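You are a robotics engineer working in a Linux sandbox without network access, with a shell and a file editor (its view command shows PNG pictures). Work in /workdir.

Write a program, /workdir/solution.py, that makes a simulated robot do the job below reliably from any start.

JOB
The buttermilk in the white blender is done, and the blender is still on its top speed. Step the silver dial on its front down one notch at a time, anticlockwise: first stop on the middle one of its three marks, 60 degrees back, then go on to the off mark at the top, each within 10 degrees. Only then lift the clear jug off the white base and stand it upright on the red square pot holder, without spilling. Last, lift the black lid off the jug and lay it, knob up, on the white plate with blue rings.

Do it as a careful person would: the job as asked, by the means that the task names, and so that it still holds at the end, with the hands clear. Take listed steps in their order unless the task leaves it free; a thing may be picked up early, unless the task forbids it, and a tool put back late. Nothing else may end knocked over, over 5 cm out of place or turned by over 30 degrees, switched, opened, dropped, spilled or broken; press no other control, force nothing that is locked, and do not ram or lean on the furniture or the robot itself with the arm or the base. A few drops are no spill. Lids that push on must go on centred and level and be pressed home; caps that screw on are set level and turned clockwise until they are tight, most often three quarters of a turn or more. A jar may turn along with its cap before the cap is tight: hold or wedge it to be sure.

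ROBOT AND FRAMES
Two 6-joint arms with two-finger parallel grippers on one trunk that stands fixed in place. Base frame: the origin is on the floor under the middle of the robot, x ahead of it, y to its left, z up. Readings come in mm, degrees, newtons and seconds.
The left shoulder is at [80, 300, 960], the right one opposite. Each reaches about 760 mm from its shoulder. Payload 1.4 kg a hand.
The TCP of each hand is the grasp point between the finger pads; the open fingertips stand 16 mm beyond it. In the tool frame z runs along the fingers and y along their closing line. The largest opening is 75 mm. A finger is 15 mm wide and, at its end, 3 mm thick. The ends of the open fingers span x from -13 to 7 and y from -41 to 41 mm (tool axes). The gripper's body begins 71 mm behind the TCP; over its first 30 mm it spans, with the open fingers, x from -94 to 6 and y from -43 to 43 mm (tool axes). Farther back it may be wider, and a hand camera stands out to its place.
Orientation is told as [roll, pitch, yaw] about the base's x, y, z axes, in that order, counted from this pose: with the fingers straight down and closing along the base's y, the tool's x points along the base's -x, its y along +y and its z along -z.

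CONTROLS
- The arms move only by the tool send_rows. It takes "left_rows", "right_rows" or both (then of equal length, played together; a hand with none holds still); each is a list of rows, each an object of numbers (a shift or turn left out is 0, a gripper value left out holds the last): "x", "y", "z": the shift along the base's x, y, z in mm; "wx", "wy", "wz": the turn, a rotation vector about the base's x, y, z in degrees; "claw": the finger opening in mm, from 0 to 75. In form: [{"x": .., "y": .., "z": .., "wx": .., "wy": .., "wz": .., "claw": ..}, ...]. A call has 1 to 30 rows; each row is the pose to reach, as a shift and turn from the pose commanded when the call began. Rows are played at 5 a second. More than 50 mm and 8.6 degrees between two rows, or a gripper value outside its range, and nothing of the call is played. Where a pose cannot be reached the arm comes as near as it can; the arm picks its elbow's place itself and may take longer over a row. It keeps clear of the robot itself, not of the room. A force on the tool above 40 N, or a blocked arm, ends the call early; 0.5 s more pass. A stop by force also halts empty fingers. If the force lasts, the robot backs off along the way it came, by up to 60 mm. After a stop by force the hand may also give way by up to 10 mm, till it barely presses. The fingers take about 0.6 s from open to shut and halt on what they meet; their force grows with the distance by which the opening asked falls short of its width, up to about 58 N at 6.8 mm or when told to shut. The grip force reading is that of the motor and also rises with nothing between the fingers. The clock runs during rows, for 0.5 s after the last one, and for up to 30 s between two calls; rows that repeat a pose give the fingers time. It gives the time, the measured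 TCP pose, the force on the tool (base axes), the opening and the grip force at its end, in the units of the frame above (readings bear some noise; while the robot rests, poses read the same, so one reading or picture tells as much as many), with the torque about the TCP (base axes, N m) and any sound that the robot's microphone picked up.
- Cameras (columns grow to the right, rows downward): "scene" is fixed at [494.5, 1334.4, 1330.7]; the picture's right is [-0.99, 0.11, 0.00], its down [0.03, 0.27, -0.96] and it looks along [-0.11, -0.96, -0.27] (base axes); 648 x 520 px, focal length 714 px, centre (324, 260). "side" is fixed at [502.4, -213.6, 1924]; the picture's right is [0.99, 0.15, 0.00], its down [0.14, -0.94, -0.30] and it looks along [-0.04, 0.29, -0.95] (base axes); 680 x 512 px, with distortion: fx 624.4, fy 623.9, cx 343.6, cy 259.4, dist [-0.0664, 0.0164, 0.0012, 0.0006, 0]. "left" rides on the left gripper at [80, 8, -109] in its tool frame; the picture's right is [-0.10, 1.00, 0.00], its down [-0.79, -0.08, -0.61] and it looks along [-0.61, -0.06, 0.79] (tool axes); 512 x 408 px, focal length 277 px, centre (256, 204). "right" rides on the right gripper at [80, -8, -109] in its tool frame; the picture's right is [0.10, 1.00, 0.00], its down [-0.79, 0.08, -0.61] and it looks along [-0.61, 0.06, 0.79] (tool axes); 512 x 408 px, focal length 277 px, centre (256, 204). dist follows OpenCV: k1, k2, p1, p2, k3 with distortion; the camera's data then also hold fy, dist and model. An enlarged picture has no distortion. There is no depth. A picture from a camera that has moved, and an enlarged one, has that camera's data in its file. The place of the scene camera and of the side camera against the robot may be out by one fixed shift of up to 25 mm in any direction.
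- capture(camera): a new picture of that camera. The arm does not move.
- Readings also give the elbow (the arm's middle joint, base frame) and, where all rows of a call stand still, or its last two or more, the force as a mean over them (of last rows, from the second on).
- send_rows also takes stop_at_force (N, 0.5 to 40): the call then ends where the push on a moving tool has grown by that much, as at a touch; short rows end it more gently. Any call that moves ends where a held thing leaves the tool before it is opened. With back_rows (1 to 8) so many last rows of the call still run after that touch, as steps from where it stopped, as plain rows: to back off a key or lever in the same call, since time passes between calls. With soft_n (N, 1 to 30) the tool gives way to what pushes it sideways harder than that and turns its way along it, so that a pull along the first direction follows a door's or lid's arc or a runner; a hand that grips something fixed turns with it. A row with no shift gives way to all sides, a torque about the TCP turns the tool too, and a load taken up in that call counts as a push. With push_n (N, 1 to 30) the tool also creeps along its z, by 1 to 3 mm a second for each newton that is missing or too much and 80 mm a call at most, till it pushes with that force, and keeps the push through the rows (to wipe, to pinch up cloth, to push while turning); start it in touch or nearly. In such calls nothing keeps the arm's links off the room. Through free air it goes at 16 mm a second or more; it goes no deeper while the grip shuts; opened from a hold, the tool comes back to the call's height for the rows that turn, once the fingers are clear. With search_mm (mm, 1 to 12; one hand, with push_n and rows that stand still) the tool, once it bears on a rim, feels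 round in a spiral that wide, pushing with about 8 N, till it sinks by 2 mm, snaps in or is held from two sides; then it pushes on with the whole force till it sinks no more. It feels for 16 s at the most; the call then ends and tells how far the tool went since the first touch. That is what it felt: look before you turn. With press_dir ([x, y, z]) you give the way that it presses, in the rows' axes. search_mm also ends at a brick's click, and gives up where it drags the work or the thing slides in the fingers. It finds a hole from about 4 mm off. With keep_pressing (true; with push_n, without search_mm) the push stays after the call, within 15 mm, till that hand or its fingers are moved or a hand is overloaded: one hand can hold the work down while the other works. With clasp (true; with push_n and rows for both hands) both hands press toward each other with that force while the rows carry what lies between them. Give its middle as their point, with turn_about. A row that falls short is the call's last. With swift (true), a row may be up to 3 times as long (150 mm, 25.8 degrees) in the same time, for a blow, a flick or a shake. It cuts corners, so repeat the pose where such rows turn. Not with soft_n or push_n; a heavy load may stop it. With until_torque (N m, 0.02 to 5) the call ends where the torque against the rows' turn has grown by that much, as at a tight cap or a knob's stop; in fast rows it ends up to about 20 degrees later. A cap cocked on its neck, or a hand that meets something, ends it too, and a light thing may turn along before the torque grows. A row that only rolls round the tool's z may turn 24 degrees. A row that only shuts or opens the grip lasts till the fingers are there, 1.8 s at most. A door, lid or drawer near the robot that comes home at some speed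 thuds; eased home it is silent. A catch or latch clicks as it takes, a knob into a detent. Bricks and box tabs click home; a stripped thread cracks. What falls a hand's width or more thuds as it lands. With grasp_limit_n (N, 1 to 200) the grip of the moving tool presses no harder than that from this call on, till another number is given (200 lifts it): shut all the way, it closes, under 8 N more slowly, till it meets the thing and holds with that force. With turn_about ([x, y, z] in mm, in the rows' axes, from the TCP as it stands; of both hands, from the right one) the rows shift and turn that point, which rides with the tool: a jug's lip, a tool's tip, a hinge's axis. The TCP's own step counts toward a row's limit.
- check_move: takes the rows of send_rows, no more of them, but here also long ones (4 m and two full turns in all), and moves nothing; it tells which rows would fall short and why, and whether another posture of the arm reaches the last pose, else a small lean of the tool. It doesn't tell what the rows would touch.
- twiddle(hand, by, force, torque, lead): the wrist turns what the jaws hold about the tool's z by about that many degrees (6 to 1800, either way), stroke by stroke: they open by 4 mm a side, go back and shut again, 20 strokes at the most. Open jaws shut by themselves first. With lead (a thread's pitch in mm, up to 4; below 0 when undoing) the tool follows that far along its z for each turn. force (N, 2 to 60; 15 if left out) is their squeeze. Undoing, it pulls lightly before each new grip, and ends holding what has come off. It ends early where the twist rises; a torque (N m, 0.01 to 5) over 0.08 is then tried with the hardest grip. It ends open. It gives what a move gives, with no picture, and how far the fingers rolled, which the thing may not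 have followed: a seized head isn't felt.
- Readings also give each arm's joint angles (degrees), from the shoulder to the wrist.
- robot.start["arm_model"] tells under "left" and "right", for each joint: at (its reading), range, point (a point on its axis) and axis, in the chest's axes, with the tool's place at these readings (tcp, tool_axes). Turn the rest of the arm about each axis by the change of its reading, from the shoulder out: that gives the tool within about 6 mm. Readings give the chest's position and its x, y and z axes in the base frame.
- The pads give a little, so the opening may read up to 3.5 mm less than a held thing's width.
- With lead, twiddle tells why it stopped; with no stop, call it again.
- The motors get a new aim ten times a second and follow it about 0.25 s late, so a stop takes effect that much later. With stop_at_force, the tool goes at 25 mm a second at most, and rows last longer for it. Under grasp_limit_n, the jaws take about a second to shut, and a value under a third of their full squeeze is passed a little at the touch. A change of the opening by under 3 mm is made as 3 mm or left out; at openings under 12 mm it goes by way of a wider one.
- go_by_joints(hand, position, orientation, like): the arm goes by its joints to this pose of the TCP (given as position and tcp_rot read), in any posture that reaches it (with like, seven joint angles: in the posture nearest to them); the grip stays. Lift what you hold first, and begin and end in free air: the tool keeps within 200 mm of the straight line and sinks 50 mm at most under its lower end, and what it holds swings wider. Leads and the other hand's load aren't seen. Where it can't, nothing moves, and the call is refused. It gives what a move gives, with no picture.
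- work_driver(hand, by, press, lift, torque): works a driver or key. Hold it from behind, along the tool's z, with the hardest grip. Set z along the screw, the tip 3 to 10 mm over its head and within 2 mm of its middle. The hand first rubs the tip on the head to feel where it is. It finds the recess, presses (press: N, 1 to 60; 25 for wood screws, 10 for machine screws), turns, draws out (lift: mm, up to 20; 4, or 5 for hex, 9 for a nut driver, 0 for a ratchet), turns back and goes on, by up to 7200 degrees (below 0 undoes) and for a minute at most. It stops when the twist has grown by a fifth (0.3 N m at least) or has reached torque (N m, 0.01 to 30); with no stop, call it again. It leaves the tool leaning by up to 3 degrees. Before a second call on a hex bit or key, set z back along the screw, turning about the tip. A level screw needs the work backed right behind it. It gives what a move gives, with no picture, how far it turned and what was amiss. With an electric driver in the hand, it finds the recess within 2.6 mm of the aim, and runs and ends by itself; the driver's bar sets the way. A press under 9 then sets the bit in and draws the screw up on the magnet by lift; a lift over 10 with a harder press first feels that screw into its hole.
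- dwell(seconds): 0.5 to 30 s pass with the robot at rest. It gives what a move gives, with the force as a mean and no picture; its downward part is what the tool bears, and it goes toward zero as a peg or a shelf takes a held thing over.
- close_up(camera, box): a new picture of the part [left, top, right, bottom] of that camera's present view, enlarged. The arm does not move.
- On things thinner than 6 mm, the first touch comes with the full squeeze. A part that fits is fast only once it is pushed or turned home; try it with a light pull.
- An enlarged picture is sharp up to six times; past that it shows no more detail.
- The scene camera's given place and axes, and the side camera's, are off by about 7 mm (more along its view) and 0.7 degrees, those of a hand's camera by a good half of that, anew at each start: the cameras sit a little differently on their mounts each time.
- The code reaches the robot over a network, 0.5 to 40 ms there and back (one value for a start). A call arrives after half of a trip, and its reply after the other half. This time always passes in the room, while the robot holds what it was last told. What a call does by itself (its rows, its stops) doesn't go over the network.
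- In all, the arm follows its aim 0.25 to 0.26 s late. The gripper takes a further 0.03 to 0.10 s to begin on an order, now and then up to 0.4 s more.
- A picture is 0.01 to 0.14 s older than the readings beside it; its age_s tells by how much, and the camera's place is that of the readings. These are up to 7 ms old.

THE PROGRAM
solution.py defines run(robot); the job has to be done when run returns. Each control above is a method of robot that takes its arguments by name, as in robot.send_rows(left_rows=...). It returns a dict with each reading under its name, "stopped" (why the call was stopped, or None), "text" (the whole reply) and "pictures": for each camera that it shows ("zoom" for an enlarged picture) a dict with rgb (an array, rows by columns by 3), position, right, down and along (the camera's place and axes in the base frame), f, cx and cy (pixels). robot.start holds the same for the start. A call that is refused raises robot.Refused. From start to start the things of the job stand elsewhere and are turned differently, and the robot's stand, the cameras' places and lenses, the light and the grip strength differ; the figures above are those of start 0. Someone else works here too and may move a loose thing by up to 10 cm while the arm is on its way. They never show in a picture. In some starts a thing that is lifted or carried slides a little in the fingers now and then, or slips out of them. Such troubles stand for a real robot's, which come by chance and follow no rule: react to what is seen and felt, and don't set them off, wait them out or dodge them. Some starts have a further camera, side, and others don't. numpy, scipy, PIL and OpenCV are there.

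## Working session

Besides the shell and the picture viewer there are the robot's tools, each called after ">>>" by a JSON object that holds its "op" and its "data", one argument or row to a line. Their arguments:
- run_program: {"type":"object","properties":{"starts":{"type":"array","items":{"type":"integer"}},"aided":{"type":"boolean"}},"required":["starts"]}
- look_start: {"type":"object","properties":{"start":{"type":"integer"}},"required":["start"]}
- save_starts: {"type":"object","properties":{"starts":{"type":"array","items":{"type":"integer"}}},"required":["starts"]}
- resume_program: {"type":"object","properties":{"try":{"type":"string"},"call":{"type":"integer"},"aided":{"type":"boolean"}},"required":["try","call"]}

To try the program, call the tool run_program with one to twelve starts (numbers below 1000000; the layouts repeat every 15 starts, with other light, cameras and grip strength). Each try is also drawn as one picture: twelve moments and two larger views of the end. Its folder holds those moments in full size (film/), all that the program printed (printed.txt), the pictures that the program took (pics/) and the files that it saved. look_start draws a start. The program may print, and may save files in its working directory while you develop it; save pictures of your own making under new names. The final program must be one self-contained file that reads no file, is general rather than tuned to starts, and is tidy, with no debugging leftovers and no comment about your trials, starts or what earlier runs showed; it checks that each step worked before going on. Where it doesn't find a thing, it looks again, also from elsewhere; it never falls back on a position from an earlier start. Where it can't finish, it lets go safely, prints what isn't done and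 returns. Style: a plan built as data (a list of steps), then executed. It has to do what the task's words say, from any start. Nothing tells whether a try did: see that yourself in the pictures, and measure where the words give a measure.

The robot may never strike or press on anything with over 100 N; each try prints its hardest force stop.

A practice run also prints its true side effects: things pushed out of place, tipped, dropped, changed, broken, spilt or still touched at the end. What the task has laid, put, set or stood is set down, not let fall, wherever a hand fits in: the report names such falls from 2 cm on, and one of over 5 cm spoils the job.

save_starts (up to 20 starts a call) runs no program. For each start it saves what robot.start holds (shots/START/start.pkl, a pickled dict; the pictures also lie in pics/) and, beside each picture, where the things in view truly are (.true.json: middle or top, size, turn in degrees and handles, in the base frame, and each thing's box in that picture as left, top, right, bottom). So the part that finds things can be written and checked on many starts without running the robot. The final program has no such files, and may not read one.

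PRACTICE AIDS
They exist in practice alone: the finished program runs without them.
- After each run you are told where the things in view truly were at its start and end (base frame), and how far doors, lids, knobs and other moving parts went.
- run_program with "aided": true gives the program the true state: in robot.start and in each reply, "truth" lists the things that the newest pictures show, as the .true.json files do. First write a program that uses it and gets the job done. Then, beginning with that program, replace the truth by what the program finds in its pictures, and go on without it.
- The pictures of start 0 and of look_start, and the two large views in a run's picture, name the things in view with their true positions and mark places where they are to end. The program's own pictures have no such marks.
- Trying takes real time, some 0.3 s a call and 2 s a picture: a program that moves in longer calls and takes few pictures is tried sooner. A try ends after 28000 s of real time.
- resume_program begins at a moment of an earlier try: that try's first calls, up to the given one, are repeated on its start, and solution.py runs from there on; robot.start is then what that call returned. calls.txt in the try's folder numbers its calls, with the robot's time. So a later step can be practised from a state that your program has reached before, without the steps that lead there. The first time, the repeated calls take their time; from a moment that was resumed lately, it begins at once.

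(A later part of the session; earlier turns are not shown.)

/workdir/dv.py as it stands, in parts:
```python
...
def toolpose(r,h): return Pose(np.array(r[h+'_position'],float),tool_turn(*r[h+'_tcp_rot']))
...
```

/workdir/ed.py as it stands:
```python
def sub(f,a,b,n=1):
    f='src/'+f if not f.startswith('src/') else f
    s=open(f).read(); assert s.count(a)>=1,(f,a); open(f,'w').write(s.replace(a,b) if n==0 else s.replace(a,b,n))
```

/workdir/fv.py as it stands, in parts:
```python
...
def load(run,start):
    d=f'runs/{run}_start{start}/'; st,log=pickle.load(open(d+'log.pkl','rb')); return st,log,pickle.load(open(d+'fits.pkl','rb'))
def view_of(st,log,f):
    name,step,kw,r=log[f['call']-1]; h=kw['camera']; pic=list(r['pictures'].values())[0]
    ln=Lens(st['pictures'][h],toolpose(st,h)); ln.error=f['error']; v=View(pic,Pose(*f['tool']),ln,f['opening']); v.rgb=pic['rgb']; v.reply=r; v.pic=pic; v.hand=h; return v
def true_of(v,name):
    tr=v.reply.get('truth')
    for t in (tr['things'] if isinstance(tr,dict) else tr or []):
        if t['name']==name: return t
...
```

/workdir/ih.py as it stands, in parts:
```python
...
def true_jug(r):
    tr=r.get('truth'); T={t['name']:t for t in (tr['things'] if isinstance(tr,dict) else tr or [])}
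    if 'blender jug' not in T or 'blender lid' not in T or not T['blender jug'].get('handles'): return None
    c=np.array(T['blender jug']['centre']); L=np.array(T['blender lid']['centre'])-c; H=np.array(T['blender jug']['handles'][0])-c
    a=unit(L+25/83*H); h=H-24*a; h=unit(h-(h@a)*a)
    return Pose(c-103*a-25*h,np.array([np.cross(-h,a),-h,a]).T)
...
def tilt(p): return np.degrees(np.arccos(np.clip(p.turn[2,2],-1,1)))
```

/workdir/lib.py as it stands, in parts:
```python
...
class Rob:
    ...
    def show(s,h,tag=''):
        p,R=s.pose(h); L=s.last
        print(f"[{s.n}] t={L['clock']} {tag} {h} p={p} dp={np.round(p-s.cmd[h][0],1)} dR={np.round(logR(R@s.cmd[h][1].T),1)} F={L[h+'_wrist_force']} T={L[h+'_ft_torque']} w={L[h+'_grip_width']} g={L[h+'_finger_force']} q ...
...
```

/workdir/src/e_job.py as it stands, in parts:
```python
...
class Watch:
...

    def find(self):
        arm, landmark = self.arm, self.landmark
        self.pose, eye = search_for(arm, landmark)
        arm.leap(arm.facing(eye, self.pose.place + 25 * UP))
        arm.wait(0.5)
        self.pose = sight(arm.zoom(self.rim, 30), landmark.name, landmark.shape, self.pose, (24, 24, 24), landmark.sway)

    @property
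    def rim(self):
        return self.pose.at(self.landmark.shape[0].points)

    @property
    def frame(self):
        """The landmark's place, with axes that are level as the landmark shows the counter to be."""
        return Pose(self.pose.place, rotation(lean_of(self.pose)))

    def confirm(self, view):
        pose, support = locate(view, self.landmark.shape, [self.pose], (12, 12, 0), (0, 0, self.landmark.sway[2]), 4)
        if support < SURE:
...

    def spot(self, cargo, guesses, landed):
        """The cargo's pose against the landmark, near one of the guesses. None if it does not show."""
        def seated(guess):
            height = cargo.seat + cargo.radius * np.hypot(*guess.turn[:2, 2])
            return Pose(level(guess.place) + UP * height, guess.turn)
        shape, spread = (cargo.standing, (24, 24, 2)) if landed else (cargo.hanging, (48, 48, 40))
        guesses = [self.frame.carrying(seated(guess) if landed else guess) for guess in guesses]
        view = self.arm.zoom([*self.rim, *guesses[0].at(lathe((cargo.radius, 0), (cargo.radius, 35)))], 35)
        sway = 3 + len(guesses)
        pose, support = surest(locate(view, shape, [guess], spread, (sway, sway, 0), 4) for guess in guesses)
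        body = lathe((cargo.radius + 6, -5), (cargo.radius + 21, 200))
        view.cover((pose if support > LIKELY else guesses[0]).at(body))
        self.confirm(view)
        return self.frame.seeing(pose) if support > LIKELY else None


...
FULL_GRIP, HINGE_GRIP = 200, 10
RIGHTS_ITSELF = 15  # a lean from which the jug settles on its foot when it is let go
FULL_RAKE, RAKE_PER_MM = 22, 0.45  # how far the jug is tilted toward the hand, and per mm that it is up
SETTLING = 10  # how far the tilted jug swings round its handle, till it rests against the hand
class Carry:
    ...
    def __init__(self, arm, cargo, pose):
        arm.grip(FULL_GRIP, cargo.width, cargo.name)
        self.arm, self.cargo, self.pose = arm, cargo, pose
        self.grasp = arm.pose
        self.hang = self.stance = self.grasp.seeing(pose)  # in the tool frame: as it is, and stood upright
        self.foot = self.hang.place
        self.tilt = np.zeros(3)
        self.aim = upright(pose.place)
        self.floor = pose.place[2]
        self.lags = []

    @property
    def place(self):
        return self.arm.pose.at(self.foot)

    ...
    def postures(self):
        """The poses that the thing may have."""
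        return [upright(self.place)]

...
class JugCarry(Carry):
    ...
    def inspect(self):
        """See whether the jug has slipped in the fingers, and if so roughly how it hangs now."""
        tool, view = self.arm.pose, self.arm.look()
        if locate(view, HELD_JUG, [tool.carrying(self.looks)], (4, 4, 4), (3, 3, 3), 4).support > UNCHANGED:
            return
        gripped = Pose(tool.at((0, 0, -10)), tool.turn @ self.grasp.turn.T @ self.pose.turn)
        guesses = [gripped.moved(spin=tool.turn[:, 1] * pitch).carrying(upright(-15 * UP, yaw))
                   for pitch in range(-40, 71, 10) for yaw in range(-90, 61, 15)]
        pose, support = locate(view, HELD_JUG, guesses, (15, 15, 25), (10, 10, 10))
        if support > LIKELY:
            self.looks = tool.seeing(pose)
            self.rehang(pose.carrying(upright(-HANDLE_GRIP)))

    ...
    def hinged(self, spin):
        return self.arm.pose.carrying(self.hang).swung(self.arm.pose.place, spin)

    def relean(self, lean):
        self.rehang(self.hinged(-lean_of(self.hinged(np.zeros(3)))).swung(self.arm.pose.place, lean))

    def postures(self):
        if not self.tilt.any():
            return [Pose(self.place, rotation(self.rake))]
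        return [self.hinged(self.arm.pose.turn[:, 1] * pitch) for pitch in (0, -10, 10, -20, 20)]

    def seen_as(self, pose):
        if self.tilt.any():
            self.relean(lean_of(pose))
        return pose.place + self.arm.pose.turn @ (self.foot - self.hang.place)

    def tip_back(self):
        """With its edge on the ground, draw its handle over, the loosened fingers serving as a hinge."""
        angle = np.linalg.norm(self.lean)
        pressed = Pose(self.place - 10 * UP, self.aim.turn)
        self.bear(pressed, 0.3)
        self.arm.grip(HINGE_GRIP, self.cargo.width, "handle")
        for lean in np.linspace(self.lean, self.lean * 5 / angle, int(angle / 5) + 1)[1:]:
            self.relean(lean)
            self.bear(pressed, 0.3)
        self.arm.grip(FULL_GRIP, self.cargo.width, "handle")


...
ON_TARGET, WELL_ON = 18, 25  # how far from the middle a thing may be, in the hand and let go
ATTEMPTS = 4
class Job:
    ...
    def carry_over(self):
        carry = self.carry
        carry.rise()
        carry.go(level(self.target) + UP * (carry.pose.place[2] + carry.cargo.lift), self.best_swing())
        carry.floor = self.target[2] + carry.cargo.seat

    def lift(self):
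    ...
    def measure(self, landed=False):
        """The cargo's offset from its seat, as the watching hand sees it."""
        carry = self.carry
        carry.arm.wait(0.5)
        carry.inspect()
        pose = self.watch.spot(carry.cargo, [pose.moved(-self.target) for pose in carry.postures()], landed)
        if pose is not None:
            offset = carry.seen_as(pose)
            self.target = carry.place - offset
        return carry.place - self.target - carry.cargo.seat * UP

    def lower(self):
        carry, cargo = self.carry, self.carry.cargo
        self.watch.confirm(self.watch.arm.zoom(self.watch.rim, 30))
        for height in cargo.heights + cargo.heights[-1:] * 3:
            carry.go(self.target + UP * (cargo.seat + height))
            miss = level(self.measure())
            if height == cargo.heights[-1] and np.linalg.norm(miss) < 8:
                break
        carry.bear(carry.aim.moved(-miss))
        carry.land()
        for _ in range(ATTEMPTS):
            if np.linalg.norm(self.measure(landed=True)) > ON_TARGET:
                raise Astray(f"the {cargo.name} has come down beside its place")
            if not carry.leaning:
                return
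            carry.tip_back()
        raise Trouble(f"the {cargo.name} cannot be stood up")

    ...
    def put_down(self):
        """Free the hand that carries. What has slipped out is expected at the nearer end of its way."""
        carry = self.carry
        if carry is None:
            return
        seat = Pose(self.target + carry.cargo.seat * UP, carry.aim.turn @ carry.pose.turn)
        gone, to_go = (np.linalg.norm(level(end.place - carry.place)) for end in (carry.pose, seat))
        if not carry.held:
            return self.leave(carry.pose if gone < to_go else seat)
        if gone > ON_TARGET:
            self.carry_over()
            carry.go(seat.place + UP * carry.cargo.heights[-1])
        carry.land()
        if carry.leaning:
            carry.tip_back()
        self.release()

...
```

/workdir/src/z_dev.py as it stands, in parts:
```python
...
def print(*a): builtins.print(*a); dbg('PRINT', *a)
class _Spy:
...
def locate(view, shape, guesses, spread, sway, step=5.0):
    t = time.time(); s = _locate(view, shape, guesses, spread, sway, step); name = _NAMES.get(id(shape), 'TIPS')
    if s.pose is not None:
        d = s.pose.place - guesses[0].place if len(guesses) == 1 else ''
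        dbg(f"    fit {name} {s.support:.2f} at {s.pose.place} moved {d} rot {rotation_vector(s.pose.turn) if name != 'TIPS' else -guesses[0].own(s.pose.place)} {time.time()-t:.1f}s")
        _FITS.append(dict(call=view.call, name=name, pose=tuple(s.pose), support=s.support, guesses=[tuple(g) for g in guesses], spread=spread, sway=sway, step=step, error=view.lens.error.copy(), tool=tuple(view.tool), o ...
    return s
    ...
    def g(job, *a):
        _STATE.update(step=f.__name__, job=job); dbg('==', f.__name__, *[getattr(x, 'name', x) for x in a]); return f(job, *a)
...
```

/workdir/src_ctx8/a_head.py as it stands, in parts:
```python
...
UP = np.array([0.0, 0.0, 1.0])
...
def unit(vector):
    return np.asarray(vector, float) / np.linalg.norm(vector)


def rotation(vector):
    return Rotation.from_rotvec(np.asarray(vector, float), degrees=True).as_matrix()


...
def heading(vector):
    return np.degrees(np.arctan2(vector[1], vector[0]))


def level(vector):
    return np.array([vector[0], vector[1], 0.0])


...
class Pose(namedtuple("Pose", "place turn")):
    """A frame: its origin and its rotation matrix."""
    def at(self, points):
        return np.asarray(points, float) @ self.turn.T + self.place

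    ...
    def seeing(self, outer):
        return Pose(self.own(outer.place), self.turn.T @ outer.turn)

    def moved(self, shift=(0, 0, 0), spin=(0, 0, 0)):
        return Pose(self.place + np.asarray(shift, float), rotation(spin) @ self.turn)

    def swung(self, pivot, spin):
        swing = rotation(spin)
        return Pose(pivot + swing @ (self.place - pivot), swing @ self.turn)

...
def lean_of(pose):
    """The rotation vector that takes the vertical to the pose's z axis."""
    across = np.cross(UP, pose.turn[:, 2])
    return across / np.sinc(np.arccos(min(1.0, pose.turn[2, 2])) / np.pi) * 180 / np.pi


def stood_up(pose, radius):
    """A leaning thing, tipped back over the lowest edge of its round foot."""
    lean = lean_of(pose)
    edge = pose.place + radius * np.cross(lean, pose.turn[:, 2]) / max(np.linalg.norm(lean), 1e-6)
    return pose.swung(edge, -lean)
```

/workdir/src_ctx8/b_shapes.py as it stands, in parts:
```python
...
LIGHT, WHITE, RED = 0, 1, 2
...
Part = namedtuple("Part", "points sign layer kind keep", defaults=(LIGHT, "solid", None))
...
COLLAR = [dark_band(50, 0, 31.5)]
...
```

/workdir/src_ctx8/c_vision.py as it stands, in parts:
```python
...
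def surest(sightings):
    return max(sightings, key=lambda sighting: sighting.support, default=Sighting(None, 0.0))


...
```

```bash
cd /workdir; cat > rel.py <<'E'
"""python3 rel.py RUN..: true jug and pad before landing, before and after release (aided)"""
from ih import *
import sys
for run in sys.argv[1:]:
  for d in sorted(glob.glob(f'runs/{run}_start*'),key=lambda d:int(d.split('start')[1])):
    s=d.split('start')[1]; st,log,fits=load(run,s); last=dict(st); seq=[]
    for i,(n,step,kw,r) in enumerate(log):
        if 'right_position' in r: last.update(r)
        if n=='close_up' and kw['camera']=='left' and step in('set_down','check_placed'):
            J=true_jug(r); tr=r['truth']; T={t['name']:t for t in (tr['things'] if isinstance(tr,dict) else tr)}
            if J is not None: seq.append((step,J,np.array(T['pot holder']['centre'][:2]),last['right_tcp_rot'],toolpose(last,'right'),T['blender jug']['yaw']))
            if step=='check_placed': break
    a,b,c=seq[-3:]
    st_=stood_up(b[1],50)
    print(run,s,f"tilt {tilt(b[1]):4.1f} rel yaw {b[5]+90-heading(b[4].turn[:,2]):5.1f} | landing: pad {b[2]-a[2]} | release: foot {(c[1].place-st_.place)[:2]} yaw {c[5]-b[5]} pad {c[2]-b[2]}")
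E
python3 rel.py 044 045
```

```text
044 23 tilt  6.1 rel yaw   8.5 | landing: pad [7. 7.] | release: foot [ 3.9936841 -7.4383884] yaw 7.0 pad [2. 3.]
044 41 tilt  4.7 rel yaw  12.4 | landing: pad [6. 6.] | release: foot [ 1.92566757 -5.55077457] yaw 3.0 pad [1. 1.]
044 47 tilt  3.1 rel yaw  10.9 | landing: pad [3. 2.] | release: foot [-2.44610745 -5.55895887] yaw 0.0 pad [-2. -2.]
044 49 tilt  5.9 rel yaw   8.0 | landing: pad [7. 7.] | release: foot [-5.39803081 -7.51674803] yaw -1.0 pad [-1. -1.]
044 52 tilt  4.1 rel yaw  12.6 | landing: pad [8. 7.] | release: foot [-10.14544036   2.6878258 ] yaw -5.0 pad [-2. -1.]
044 57 tilt  2.8 rel yaw   7.9 | landing: pad [7. 4.] | release: foot [-0.28879191  4.00513413] yaw 2.0 pad [-3. 10.]
044 65 tilt  6.7 rel yaw   9.5 | landing: pad [5. 4.] | release: foot [ 3.33291005 -6.69130525] yaw 5.0 pad [2. 1.]
044 73 tilt  2.6 rel yaw  12.6 | landing: pad [6. 5.] | release: foot [ 1.2623687 -4.3781837] yaw 4.0 pad [1. 1.]
045 23 tilt 11.8 rel yaw   7.9 | landing: pad [6. 6.] | release: foot [-7.85311294 -7.1327799 ] yaw -7.0 pad [-7.  7.]
045 41 tilt 10.2 rel yaw   9.1 | landing: pad [5. 5.] | release: foot [-8.8613792  -2.25032812] yaw -13.0 pad [0. 3.]
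045 47 tilt  1.0 rel yaw   8.1 | landing: pad [4. 2.] | release: foot [-1.68263136 -2.84377302] yaw 4.0 pad [-1. -1.]
045 52 tilt  3.1 rel yaw   8.7 | landing: pad [9. 9.] | release: foot [-1.80289531  5.04991023] yaw -1.0 pad [-1.  7.]
045 65 tilt  1.5 rel yaw   5.9 | landing: pad [7. 6.] | release: foot [ 3.01310152 -2.03499691] yaw 6.0 pad [1. 0.]
045 73 tilt  4.6 rel yaw  15.3 | landing: pad [2. 2.] | release: foot [-5.29404719  9.89352824] yaw -5.0 pad [-4. 10.]
```

```bash
cd /workdir; grep -nE "^==|TRUE (pot|blender jug)|PRINT" runs/044_start52/dbg.txt | sed -E 's/ z \[.*//' | awk '/== release/{c=1} c' | cut -c1-120 | head -60; cat runs/044_start52/printed.txt
```

```text
316:== release
323:== check_placed jug
326:      TRUE blender jug [547.0, 119.0, 913.0] tilt 1 yaw -101.0
327:      TRUE pot holder [553.0, 133.0, 806.0] tilt 0 yaw 178.0
332:== rest right
334:== watch_over plate
339:      TRUE blender jug [530.0, 72.0, 913.0] tilt 1 yaw -107.0
340:      TRUE pot holder [538.0, 86.0, 806.0] tilt 0 yaw 172.0
349:      TRUE blender jug [530.0, 72.0, 913.0] tilt 1 yaw -107.0
350:      TRUE pot holder [538.0, 86.0, 806.0] tilt 0 yaw 172.0
354:== find_lid
358:      TRUE blender jug [530.0, 72.0, 913.0] tilt 1 yaw -107.0
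359:      TRUE pot holder [538.0, 86.0, 806.0] tilt 0 yaw 172.0
364:== take_lid
374:      TRUE blender jug [530.0, 72.0, 913.0] tilt 1 yaw -107.0
375:      TRUE pot holder [538.0, 86.0, 806.0] tilt 0 yaw 172.0
386:      TRUE blender jug [530.0, 72.0, 913.0] tilt 1 yaw -107.0
387:      TRUE pot holder [538.0, 86.0, 806.0] tilt 0 yaw 172.0
398:== lift
409:== set_down
412:      TRUE blender jug [530.0, 72.0, 913.0] tilt 1 yaw -107.0
413:      TRUE pot holder [538.0, 86.0, 806.0] tilt 0 yaw 172.0
424:      TRUE blender jug [530.0, 72.0, 913.0] tilt 1 yaw -107.0
425:      TRUE pot holder [538.0, 86.0, 806.0] tilt 0 yaw 172.0
435:      TRUE blender jug [530.0, 72.0, 913.0] tilt 1 yaw -107.0
436:      TRUE pot holder [538.0, 86.0, 806.0] tilt 0 yaw 172.0
468:      TRUE blender jug [530.0, 72.0, 913.0] tilt 1 yaw -107.0
469:      TRUE pot holder [538.0, 86.0, 806.0] tilt 0 yaw 172.0
474:== release
481:== check_placed lid
484:      TRUE blender jug [530.0, 72.0, 913.0] tilt 1 yaw -107.0
485:      TRUE pot holder [538.0, 86.0, 806.0] tilt 0 yaw 172.0
490:== rest left right
493:PRINT Done.
Done.
```

```bash
cd /workdir; python3 fv.py 045 23,41,52 COLLAR:0,COLLAR:1,COLLAR:2 3 1.0
```

```text
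(no output)
```

View /workdir/v/a.png

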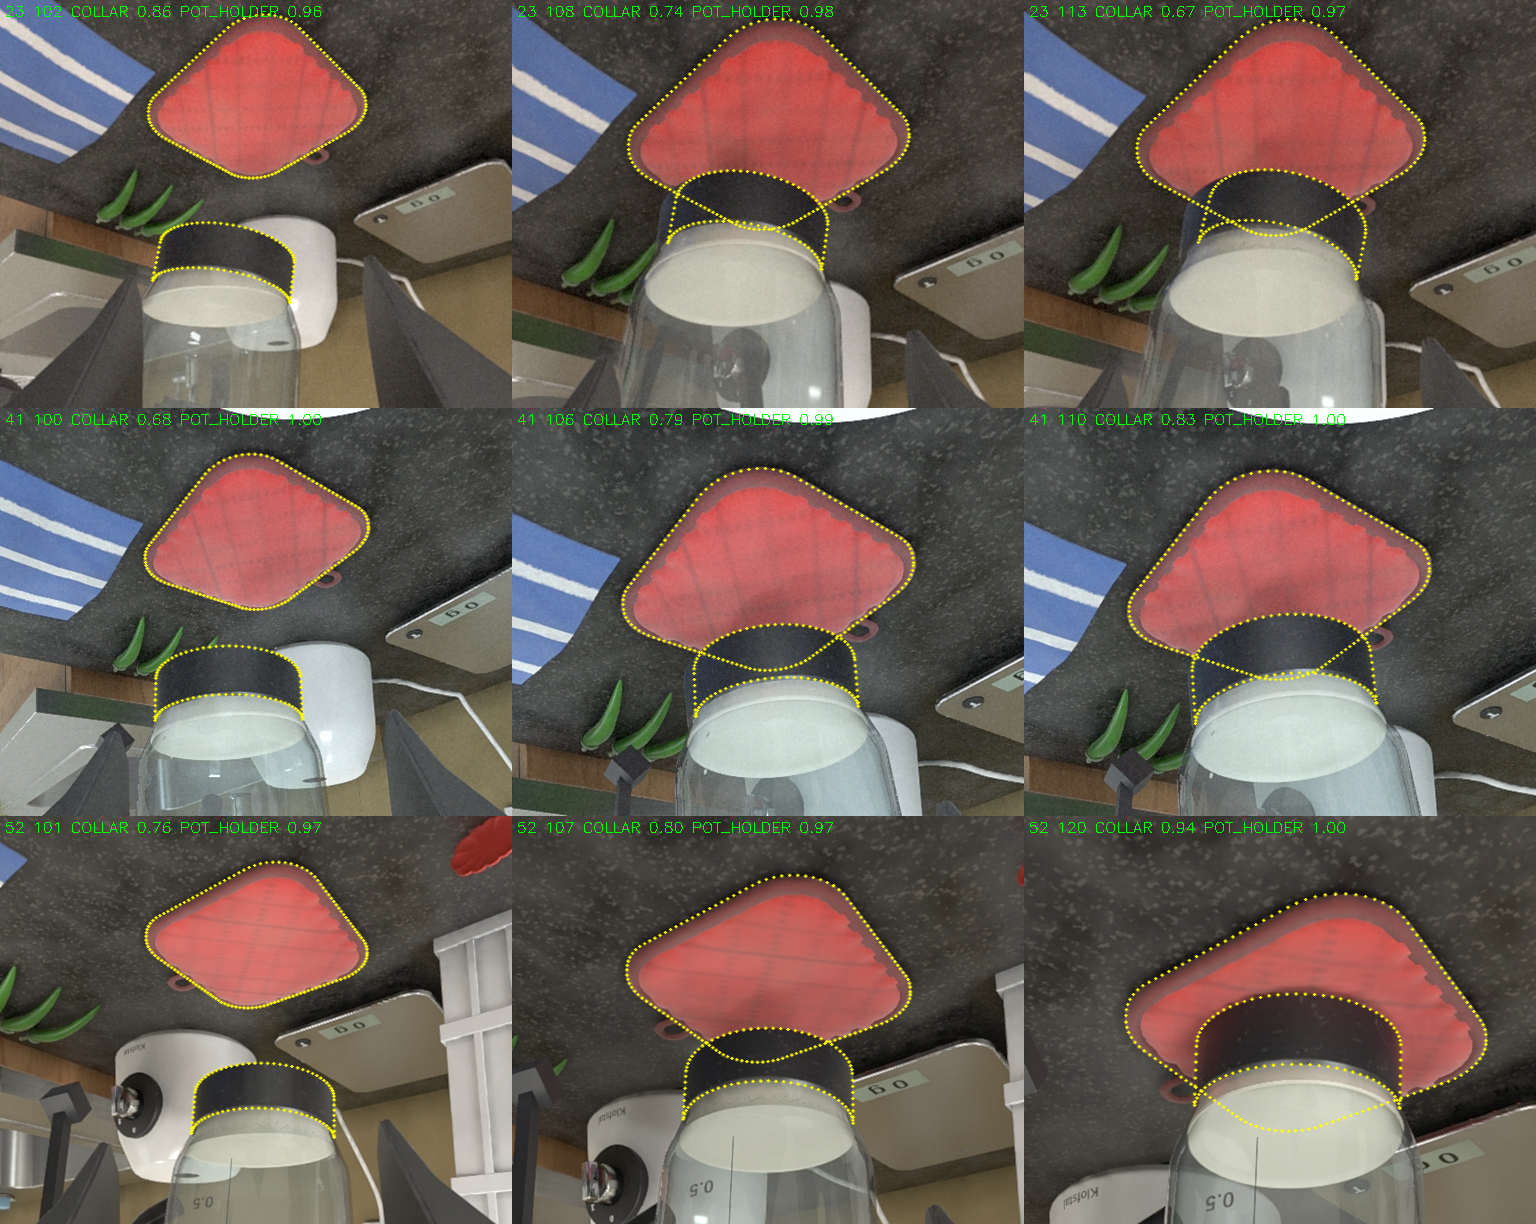

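```bash
cd /workdir; cat > m18.py <<'E'
from ih import *
import sys, pickle
def data(runs):
    out=[]
    for run in runs:
      for d in sorted(glob.glob(f'runs/{run}_start*'),key=lambda d:int(d.split('start')[1])):
        s=d.split('start')[1]; st,log,fits=load(run,s); seen=set()
        for k,f in enumerate(fits):
            if f['name']!='COLLAR' or f['call'] in seen: continue
            seen.add(f['call'])
            last=dict(st)
            for e in log[:f['call']]:
                if 'right_position' in e[3]: last.update(e[3])
            pad=[g for g in fits if g['name']=='POT_HOLDER' and g['call']==f['call']]
            r=log[f['call']-1][3]; J=true_jug(r)
            if J is None or not pad or f['stage']!='set_down': continue
            v=view_of(st,log,f); P=true_of(v,'pot holder'); y=np.radians(P['yaw'])
            pad=Pose(*pad[0]['pose']); frame=Pose(pad.place,rotation(lean_of(pad)))
            v.s=f'{run}_{s}'; v.f=f; v.J=J; v.P=P; v.frame=frame; v.right=toolpose(last,'right'); v.landed=f['spread'][2]<5
            v.n=len([g for g in fits if g['name']=='COLLAR' and g['call']==f['call']])
            v.mid=np.r_[np.array(P['centre'][:2])-9*np.array([-np.sin(y),np.cos(y)]),800]
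            out.append(v)
    return out
if __name__=='__main__':
    D=data(['044','045'])
    for v in D:
        p=v.frame.seeing(Pose(*v.f['pose'])); g=v.frame.seeing(Pose(*v.f['guesses'][0]))
        print(v.s,v.f['call'],'L' if v.landed else 'A',v.n,f"{v.f['support']:.2f}",np.round(p.place-(v.J.place-v.mid)),'guess',np.round(g.place-(v.J.place-v.mid)),'lean true',np.round(lean_of(v.J)[:2]),'fit',np.round(lean_of(p)[:2]),'guess',np.round(lean_of(g)[:2]))
E
python3 m18.py
```

```text
044_23 104 A 1 0.83 [-1. -5. -5.] guess [50. 15.  6.] lean true [  5. -10.] fit [ 3. -9.] guess [  6. -17.]
044_23 111 A 1 0.80 [ 4. -7. -8.] guess [-1. -3. -5.] lean true [ 3. -8.] fit [ 5. -5.] guess [  5. -15.]
044_23 125 L 1 0.90 [ 2. -5. -4.] guess [ 3. -8. -5.] lean true [1. 6.] fit [2. 8.] guess [0. 0.]
044_41 99 A 1 0.52 [ 7. -5. -1.] guess [52. 19. 20.] lean true [ 4. -7.] fit [  3. -11.] guess [  5. -13.]
044_41 105 A 1 0.84 [ 1. -1. -1.] guess [54. 22. 12.] lean true [-1.  2.] fit [0. 2.] guess [ 2. -6.]
044_41 111 A 1 0.79 [-1. -4. -3.] guess [-1. -4.  4.] lean true [ 3. -4.] fit [ 5. -2.] guess [ 4. -9.]
044_41 124 L 1 0.94 [ 1. -0. -1.] guess [ 2. -1. -4.] lean true [-0.  5.] fit [1. 6.] guess [0. 0.]
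044_47 102 A 1 0.85 [-4. -2. -3.] guess [37. -8. 16.] lean true [ -1. -18.] fit [ -0. -17.] guess [ -4. -20.]
044_47 108 A 1 0.86 [-6. -1. -2.] guess [-5. -3. -3.] lean true [ -1. -18.] fit [  0. -16.] guess [ -4. -20.]
044_47 122 L 1 0.90 [-6.  1. -1.] guess [-4.  1. -0.] lean true [3. 0.] fit [4. 3.] guess [0. 0.]
044_49 100 A 1 0.84 [-4.  3.  1.] guess [-8. -6.  9.] lean true [ -1. -15.] fit [ -0. -12.] guess [ -1. -12.]
044_49 106 A 1 0.70 [-9.  3.  3.] guess [-3.  2. -0.] lean true [ 0. -9.] fit [-1. -6.] guess [-0. -6.]
044_49 119 L 1 0.91 [-6. -2. -1.] guess [-8.  3. -4.] lean true [ 3. -5.] fit [ 4. -0.] guess [0. 0.]
044_52 96 A 1 0.81 [0. 4. 2.] guess [ 43. -16.   9.] lean true [-3. -5.] fit [-2. -3.] guess [-3. -9.]
044_52 103 A 1 0.81 [-3.  4.  2.] guess [-0.  5.  3.] lean true [-3. -4.] fit [-1. -2.] guess [-3. -9.]
044_52 116 L 1 0.96 [-2.  2. -1.] guess [-1.  3. -2.] lean true [3. 3.] fit [6. 6.] guess [ 0. -0.]
044_57 103 A 1 0.81 [-10.   2.   1.] guess [32. -7. 12.] lean true [  1. -10.] fit [ 2. -8.] guess [  0. -12.]
044_57 109 A 1 0.86 [-12.   3.   3.] guess [-9.  3.  0.] lean true [ 0. -7.] fit [ 2. -5.] guess [  0. -10.]
044_57 122 L 1 0.96 [-7. -0.  0.] guess [-11.   2.  -0.] lean true [3. 0.] fit [6. 2.] guess [0. 0.]
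044_65 104 A 5 0.83 [-1. -3. -2.] guess [32. 15. 13.] lean true [ 3. -9.] fit [ 3. -8.] guess [ 3. -9.]
044_65 110 A 5 0.81 [-2. -1.  1.] guess [ 2. -2. -2.] lean true [ 3. -7.] fit [ 3. -6.] guess [ 3. -7.]
044_65 114 A 5 0.81 [-4.  2.  1.] guess [-4.  2.  2.] lean true [ 3. -7.] fit [ 3. -6.] guess [ 3. -6.]
044_65 127 L 5 0.89 [-3.  3.  3.] guess [ 2. -1.  3.] lean true [2. 7.] fit [2. 8.] guess [3. 9.]
044_73 100 A 1 0.80 [-1. -3. -1.] guess [38.  7. 20.] lean true [ 4. -9.] fit [ 4. -8.] guess [  4. -11.]
044_73 106 A 1 0.80 [-0. -3. -3.] guess [-1. -2. -4.] lean true [ 3. -6.] fit [ 5. -4.] guess [ 3. -9.]
044_73 120 L 1 0.96 [-2. -1. -1.] guess [-1. -2. -2.] lean true [ 3. -1.] fit [5. 2.] guess [0. 0.]
045_23 102 A 1 0.86 [ 5. -6. -6.] guess [32.  9.  0.] lean true [ 7. -6.] fit [ 6. -9.] guess [ 15. -16.]
045_23 108 A 1 0.74 [ 24. -16. -24.] guess [16.  5. -5.] lean true [ 4. -4.] fit [11. -6.] guess [ 15. -16.]
045_23 113 A 1 0.67 [ 35. -24. -33.] guess [ 22. -15. -24.] lean true [ 5. -5.] fit [12. -9.] guess [ 15. -16.]
045_23 117 A 1 0.70 [ 8. -0. -3.] guess [ 37. -23. -31.] lean true [ 5. -4.] fit [ 8. -8.] guess [ 15. -16.]
045_23 122 A 1 0.69 [ 28. -21. -26.] guess [ 8. -3. -4.] lean true [ 5. -5.] fit [10. -8.] guess [ 15. -16.]
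045_23 135 L 1 0.93 [ 7. -5. -5.] guess [ 23. -21.  -8.] lean true [-8. 10.] fit [-7. 10.] guess [ 0. -0.]
045_23 165 A 1 0.66 [ 2. -0.  3.] guess [ 16. -10.   4.] lean true [ 6. -6.] fit [  3. -12.] guess [ 12. -19.]
045_23 171 A 1 0.80 [10. -7. -9.] guess [3. 1. 1.] lean true [ 3. -4.] fit [ 5. -5.] guess [ 11. -18.]
045_23 175 A 1 0.58 [ 42. -24. -34.] guess [ 6. -7. -8.] lean true [ 5. -5.] fit [ 12. -11.] guess [ 12. -19.]
045_23 180 A 1 0.86 [ 13. -10. -15.] guess [ 42. -25. -33.] lean true [ 5. -6.] fit [ 9. -5.] guess [ 12. -19.]
045_23 185 A 1 0.70 [ 4.  1. -0.] guess [ 16. -10. -16.] lean true [ 5. -5.] fit [ 6. -9.] guess [ 12. -19.]
045_23 200 L 1 0.86 [ 6. -6. -7.] guess [-0. -0. -9.] lean true [-5. 11.] fit [-4. 11.] guess [0. 0.]
045_41 100 A 1 0.68 [ 0. -1.  1.] guess [41.  2. 15.] lean true [ 2. -2.] fit [ 1. -5.] guess [  3. -14.]
045_41 106 A 1 0.79 [ 13. -13. -13.] guess [-1. -1. -1.] lean true [1. 1.] fit [ 4. -1.] guess [  3. -12.]
045_41 110 A 1 0.83 [ 3. -4. -3.] guess [ 11. -10. -11.] lean true [0. 1.] fit [ 2. -0.] guess [  3. -12.]
045_41 114 A 1 0.80 [ 7. -8. -6.] guess [ 5. -7. -4.] lean true [1. 1.] fit [ 3. -1.] guess [  3. -12.]
045_41 127 L 1 0.88 [ 3. -4. -5.] guess [ 8. -5. -8.] lean true [ 1. 10.] fit [ 3. 12.] guess [-0.  0.]
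045_47 99 A 1 0.88 [-7.  1. -2.] guess [ 6. -0.  8.] lean true [  5. -19.] fit [  6. -17.] guess [  4. -22.]
045_47 105 A 1 0.85 [-7. -0. -2.] guess [-5. -2. -3.] lean true [  4. -18.] fit [  6. -16.] guess [  4. -22.]
045_47 118 L 1 0.94 [-7. -0.  1.] guess [-7.  1.  1.] lean true [1. 0.] fit [1. 1.] guess [ 0. -0.]
045_52 101 A 1 0.76 [-2.  2.  0.] guess [11. -9.  5.] lean true [ -3. -10.] fit [-3. -7.] guess [ -4. -11.]
045_52 107 A 1 0.80 [-4.  2.  2.] guess [-1.  3.  0.] lean true [-3. -7.] fit [-2. -4.] guess [-3. -9.]
045_52 120 L 1 0.94 [-3. -0.  0.] guess [-2.  3. -1.] lean true [3. 0.] fit [5. 4.] guess [ 0. -0.]
045_65 103 A 1 0.89 [-3. -1. -3.] guess [23. -1. -2.] lean true [  4. -18.] fit [  6. -16.] guess [  4. -20.]
045_65 109 A 1 0.82 [-1.  0. -2.] guess [-4.  1. -2.] lean true [  2. -12.] fit [  4. -10.] guess [  3. -14.]
045_65 122 L 1 0.96 [-0.  1. -1.] guess [-3.  1. -2.] lean true [ 2. -0.] fit [4. 2.] guess [-0.  0.]
045_73 99 A 1 0.82 [-0.  3.  0.] guess [27.  4. 20.] lean true [-1. -8.] fit [ 2. -8.] guess [  2. -14.]
045_73 105 A 1 0.80 [-1.  3.  1.] guess [ 1.  3. -2.] lean true [-1. -4.] fit [ 2. -3.] guess [  2. -10.]
045_73 118 L 1 0.95 [ 1.  2. -1.] guess [ 1.  4. -3.] lean true [-1.  5.] fit [4. 6.] guess [0. 0.]
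```

```bash
cd /workdir; cat > m19.py <<'E'
from m18 import *
D=[v for v in data(['044','045']) if not v.landed]
def trial(pitches,sway,spread=(48,48,40)):
    E=[];L=[];S=[]
    for v in D:
        g=Pose(*v.f['guesses'][0]); v.covered[:]=0
        gs=[g.swung(g.at((0,0,116)),v.right.turn[:,1]*p) for p in pitches]
        pose,sup=surest(locate(v,COLLAR,[x],spread,(sway,sway,0),4) for x in gs)
        p=v.frame.seeing(pose); E.append(np.linalg.norm((p.place-(v.J.place-v.mid))[:2])); L.append(np.linalg.norm(lean_of(p)-lean_of(v.J))); S.append(sup)
    E,L,S=map(np.array,(E,L,S))
    print(pitches,sway,f'err mean {E.mean():.1f} max',np.round(np.sort(E)[-6:]),f'lean mean {L.mean():.1f} max',np.round(np.sort(L)[-4:]),'support min',np.round(np.sort(S)[:4]*100),flush=True)
import multiprocessing as mp
def f(a): trial(*a)
with mp.Pool(2) as p: p.map(f,[((0,),4),((0,),10),((6,),8),((0,10),6),((0,8,16),5),((0,10,20,-10,-20),8),((0,10,20,-10),5),((0,12),10)],1)
E
OMP_NUM_THREADS=1 python3 m19.py
```

```text
(0,) 10 err mean 8.4 max [15. 17. 17. 22. 30. 37.] lean mean 2.9 max [6. 6. 7. 8.] support min [61. 66. 68. 69.]
(0,) 4 err mean 9.2 max [17. 18. 29. 35. 43. 48.] lean mean 3.2 max [ 7.  7.  8. 10.] support min [52. 58. 66. 67.]
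(6,) 8 err mean 7.1 max [13. 15. 17. 17. 17. 18.] lean mean 2.4 max [4. 4. 4. 4.] support min [63. 66. 68. 76.]
(0, 10) 6 err mean 7.0 max [13. 15. 15. 16. 17. 17.] lean mean 2.4 max [4. 4. 4. 4.] support min [63. 69. 70. 78.]
(0, 8, 16) 5 err mean 6.9 max [13. 15. 16. 16. 18. 18.] lean mean 2.4 max [4. 4. 4. 4.] support min [69. 71. 72. 78.]
(0, 10, 20, -10, -20) 8 err mean 7.5 max [13. 14. 15. 17. 20. 32.] lean mean 2.5 max [4. 5. 5. 7.] support min [63. 70. 72. 77.]
(0, 10, 20, -10) 5 err mean 7.1 max [13. 15. 16. 18. 18. 21.] lean mean 2.5 max [4. 4. 4. 6.] support min [63. 71. 72. 77.]
(0, 12) 10 err mean 7.5 max [13. 14. 15. 19. 20. 30.] lean mean 2.5 max [4. 4. 4. 7.] support min [63. 68. 69. 77.]
```

```bash
cd /workdir; cat > m20.py <<'E'
from m18 import *
D=[v for v in data(['044','045']) if not v.landed and v.J.place[2]<900]
MILK=Part(np.array([[50,0,31.5],[50,0,42]],float),1,WHITE,'band',lambda p:(p[:,2]>31.6)&(p[:,2]<41.9))
def trial(pitches,sway,spread,shape='COLLAR'):
    E=[];L=[];S=[]; rng=np.random.default_rng(0)
    for v in D:
        g=Pose(*v.f['guesses'][0]); v.covered[:]=0
        g=Pose(v.frame.at(v.J.place-v.mid)+rng.normal(size=3)*[5,5,4],g.turn)
        gs=[g.moved(spin=v.right.turn[:,1]*p) for p in pitches]
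        pose,sup=surest(locate(v,eval(shape),[x],spread,(sway,sway,0),4) for x in gs)
        p=v.frame.seeing(pose); E.append(np.linalg.norm((p.place-(v.J.place-v.mid))[:2])); L.append(np.linalg.norm(lean_of(p)-lean_of(v.J))); S.append(sup)
    E,L,S=map(np.array,(E,L,S))
    print(pitches,sway,spread,shape,f'err mean {E.mean():.1f} max',np.round(np.sort(E)[-6:]),f'lean mean {L.mean():.1f} max',np.round(np.sort(L)[-4:]),'support min',np.round(np.sort(S)[:4]*100),flush=True)
import multiprocessing as mp
def f(a): trial(*a)
with mp.Pool(2) as p: p.map(f,[((0,8,16),5,(48,48,40)),((0,8,16),5,(48,48,8)),((0,8,16),5,(48,48,4)),((0,8,16),5,(48,48,40),'COLLAR+[MILK]')],1)
E
OMP_NUM_THREADS=1 python3 m20.py
```

```text
(0, 8, 16) 5 (48, 48, 8) COLLAR err mean 6.5 max [10. 10. 10. 12. 12. 13.] lean mean 2.2 max [4. 4. 4. 4.] support min [71. 77. 78. 79.]
(0, 8, 16) 5 (48, 48, 40) COLLAR err mean 8.4 max [12. 15. 17. 17. 17. 22.] lean mean 2.7 max [4. 5. 5. 6.] support min [70. 78. 79. 80.]
(0, 8, 16) 5 (48, 48, 4) COLLAR err mean 4.6 max [ 6.  7.  7.  7. 10. 12.] lean mean 2.3 max [4. 4. 4. 5.] support min [72. 75. 75. 76.]
(0, 8, 16) 5 (48, 48, 40) COLLAR+[MILK] err mean 9.0 max [15. 16. 16. 17. 17. 18.] lean mean 3.1 max [5. 5. 6. 7.] support min [74. 78. 80. 80.]
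```

```bash
cd /workdir; cp -r src src_ctx9; cat > p1.py <<'E'
from ed import sub
f='e_job.py'
sub(f,'''    def spot(self, cargo, guesses, landed):
        """The cargo's pose against the landmark, near one of the guesses. None if it does not show."""
        def seated(guess):
            height = cargo.seat + cargo.radius * np.hypot(*guess.turn[:2, 2])
            return Pose(level(guess.place) + UP * height, guess.turn)
        shape, spread = (cargo.standing, (24, 24, 2)) if landed else (cargo.hanging, (48, 48, 40))
''','''    def spot(self, cargo, guesses, landed, doubt=0):
        """The cargo's pose against the landmark, near one of the guesses. None if it does not show."""
        def seated(guess):
            height = cargo.seat + cargo.radius * np.hypot(*guess.turn[:2, 2])
            return Pose(level(guess.place) + UP * height, guess.turn)
        shape, spread = (cargo.standing, (24, 24, 2)) if landed else (cargo.hanging, (48, 48, doubt))
''')
sub(f,'''        sway = 3 + len(guesses)
        pose, support = surest(locate(view, shape, [guess], spread, (sway, sway, 0), 4) for guess in guesses)
''','''        pose, support = surest(locate(view, shape, [guess], spread, (5, 5, 0), 4) for guess in guesses)
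''')
sub(f,'''RIGHTS_ITSELF = 15  # a lean from which the jug settles on its foot when it is let go
''','''UNSEEN, SEEN = 40, 4  # the doubt about a carried thing's height, before and after it has been watched
LEAN_LIMITS = (8, 12, 15, 15)  # the lean from which the jug may settle by itself, after each try to right it
''')
sub(f,'''        self.lags = []

''','''        self.doubt = UNSEEN
        self.lags = []

''')
sub(f,'''    @property
    def leaning(self):
        return np.linalg.norm(self.tilt) > RIGHTS_ITSELF
''','''    @property
    def slant(self):
        return np.linalg.norm(self.tilt)
''')
sub(f,'''            self.looks = tool.seeing(pose)
''','''            self.looks, self.doubt = tool.seeing(pose), UNSEEN
''')
sub(f,'''        if not self.tilt.any():
            return [Pose(self.place, rotation(self.rake))]
        return [self.hinged(self.arm.pose.turn[:, 1] * pitch) for pitch in (0, -10, 10, -20, 20)]

    def seen_as(self, pose):
        if self.tilt.any():
            self.relean(lean_of(pose))
''','''        return [self.hinged(self.arm.pose.turn[:, 1] * pitch) for pitch in (0, 8, -8, 16, -16)]

    def seen_as(self, pose):
        self.relean(lean_of(pose))
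''')
sub(f,'''        angle = np.linalg.norm(self.lean)
        pressed''','''        pressed''')
sub(f,'''np.linspace(self.lean, self.lean * 5 / angle, int(angle / 5) + 1)[1:]:''','''np.linspace(self.lean, 3 * unit(self.lean), int(self.slant / 4) + 1)[1:]:''')
sub(f,'''        carry.floor = self.target[2] + carry.cargo.seat
''','''        carry.floor, carry.doubt = self.target[2] + carry.cargo.seat, UNSEEN
''')
sub(f,'''        pose = self.watch.spot(carry.cargo, [pose.moved(-self.target) for pose in carry.postures()], landed)
''','''        guesses = [pose.moved(-self.target) for pose in carry.postures()]
        pose = self.watch.spot(carry.cargo, guesses, landed, carry.doubt)
        carry.doubt = UNSEEN if pose is None else SEEN
''')
sub(f,'''        for _ in range(ATTEMPTS):
            if np.linalg.norm(self.measure(landed=True)) > ON_TARGET:''','''        for limit in LEAN_LIMITS:
            if np.linalg.norm(self.measure(landed=True)) > ON_TARGET:''')
sub(f,'''            if not carry.leaning:
                return''','''            if carry.slant < limit:
                return''')
sub(f,'''        if carry.leaning:
''','''        if carry.slant > LEAN_LIMITS[-1]:
''')
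E
python3 p1.py; ./build.sh dev; grep -n "leaning" src/*.py; cat x8.py xb.sh
```

```text
1235 solution.py
src/a_head.py:107:    """A leaning thing, tipped back over the lowest edge of its round foot."""


# ---- experiment: the real carry under a weak grip
def truth_jug(r):
    tr = r.get('truth'); T = {t['name']: t for t in (tr['things'] if isinstance(tr, dict) else tr or [])}
    if 'blender jug' not in T or 'blender lid' not in T or not T['blender jug'].get('handles'): return None
    c = np.array(T['blender jug']['centre']); L = np.array(T['blender lid']['centre']) - c; H = np.array(T['blender jug']['handles'][0]) - c
    a = unit(L + 25 / 83 * H); h = H - 24 * a; h = unit(h - (h @ a) * a)
    return Pose(c - 103 * a - 25 * h, np.array([np.cross(-h, a), -h, a]).T)
def report(c, tag):
    a = c.arm; g = truth_jug(_LOG[-1][3]) or truth_jug(a.robot.capture(camera='right'))
    if g is None: dbg('X', tag, 'unseen'); return 99
    want = c.aim.turn @ c.pose.turn; want = rotation(c.rake) @ want
    rel = Pose(g.place, want.T @ g.turn); s = stood_up(rel, 50)
    dbg(f"X {tag:7s} [{len(_LOG)}] rake {-c.rake @ c.aim.turn[:,1]:.0f} tilt {np.linalg.norm(lean_of(g)):.0f} rel {np.round(lean_of(rel)[:2])} yaw {heading(s.turn[:,0]):.0f} low z {stood_up(g, 50).place[2]:.0f} tcp {np.round(g.own(a.pose.place))} w {a.opening} g {a.readings['right_finger_force']}")
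    return np.linalg.norm(lean_of(g))
_V = (VARIANTS_).get(int((os.getcwd().split('start')[-1] if 'start' in os.getcwd() else 0)), (5, 38, 22, 2))
HANDLE_TURN = tool_turn(0, -88, _V[0]); THE_JUG = THE_JUG._replace(claw=_V[1]); FULL_RAKE = _V[2]
_grip = Arm.grip
def grip(a, force, width, name):
    if name == 'jug': dbg('X ---', _V); a.play([a.aim] * 6, 0, grasp_limit_n=_V[3])
    else: _grip(a, force, width, name)
Arm.grip = grip
_n = [0]
def bear(c, aim, share=1.0):
    for _ in range(3):
        try: c.move(aim, share); break
        except Trouble as t: dbg('X stop', str(t)[:120])
    c.aim = aim; _n[0] += 1
    if _n[0] % 2 or _STATE['step'] != 'lift':
        if report(c, _STATE['step']) > 60: raise SystemError('over')
Carry.bear = bear
PLAN = [PLAN[0], PLAN[3]]
PLAN[1] = (PLAN[1][0], [s if s[-1] is not None and len(s) == 1 or s[1] is THE_POT_HOLDER else (s[0], THE_JUG) for s in PLAN[1][1]])
def accomplish(job, steps): return attempt(job, steps)
#!/bin/bash
# ./xb.sh file 'sed expr'
./build.sh dev >/dev/null; sed "$2" $1 >> solution.py; python3 -c "import solution"
```

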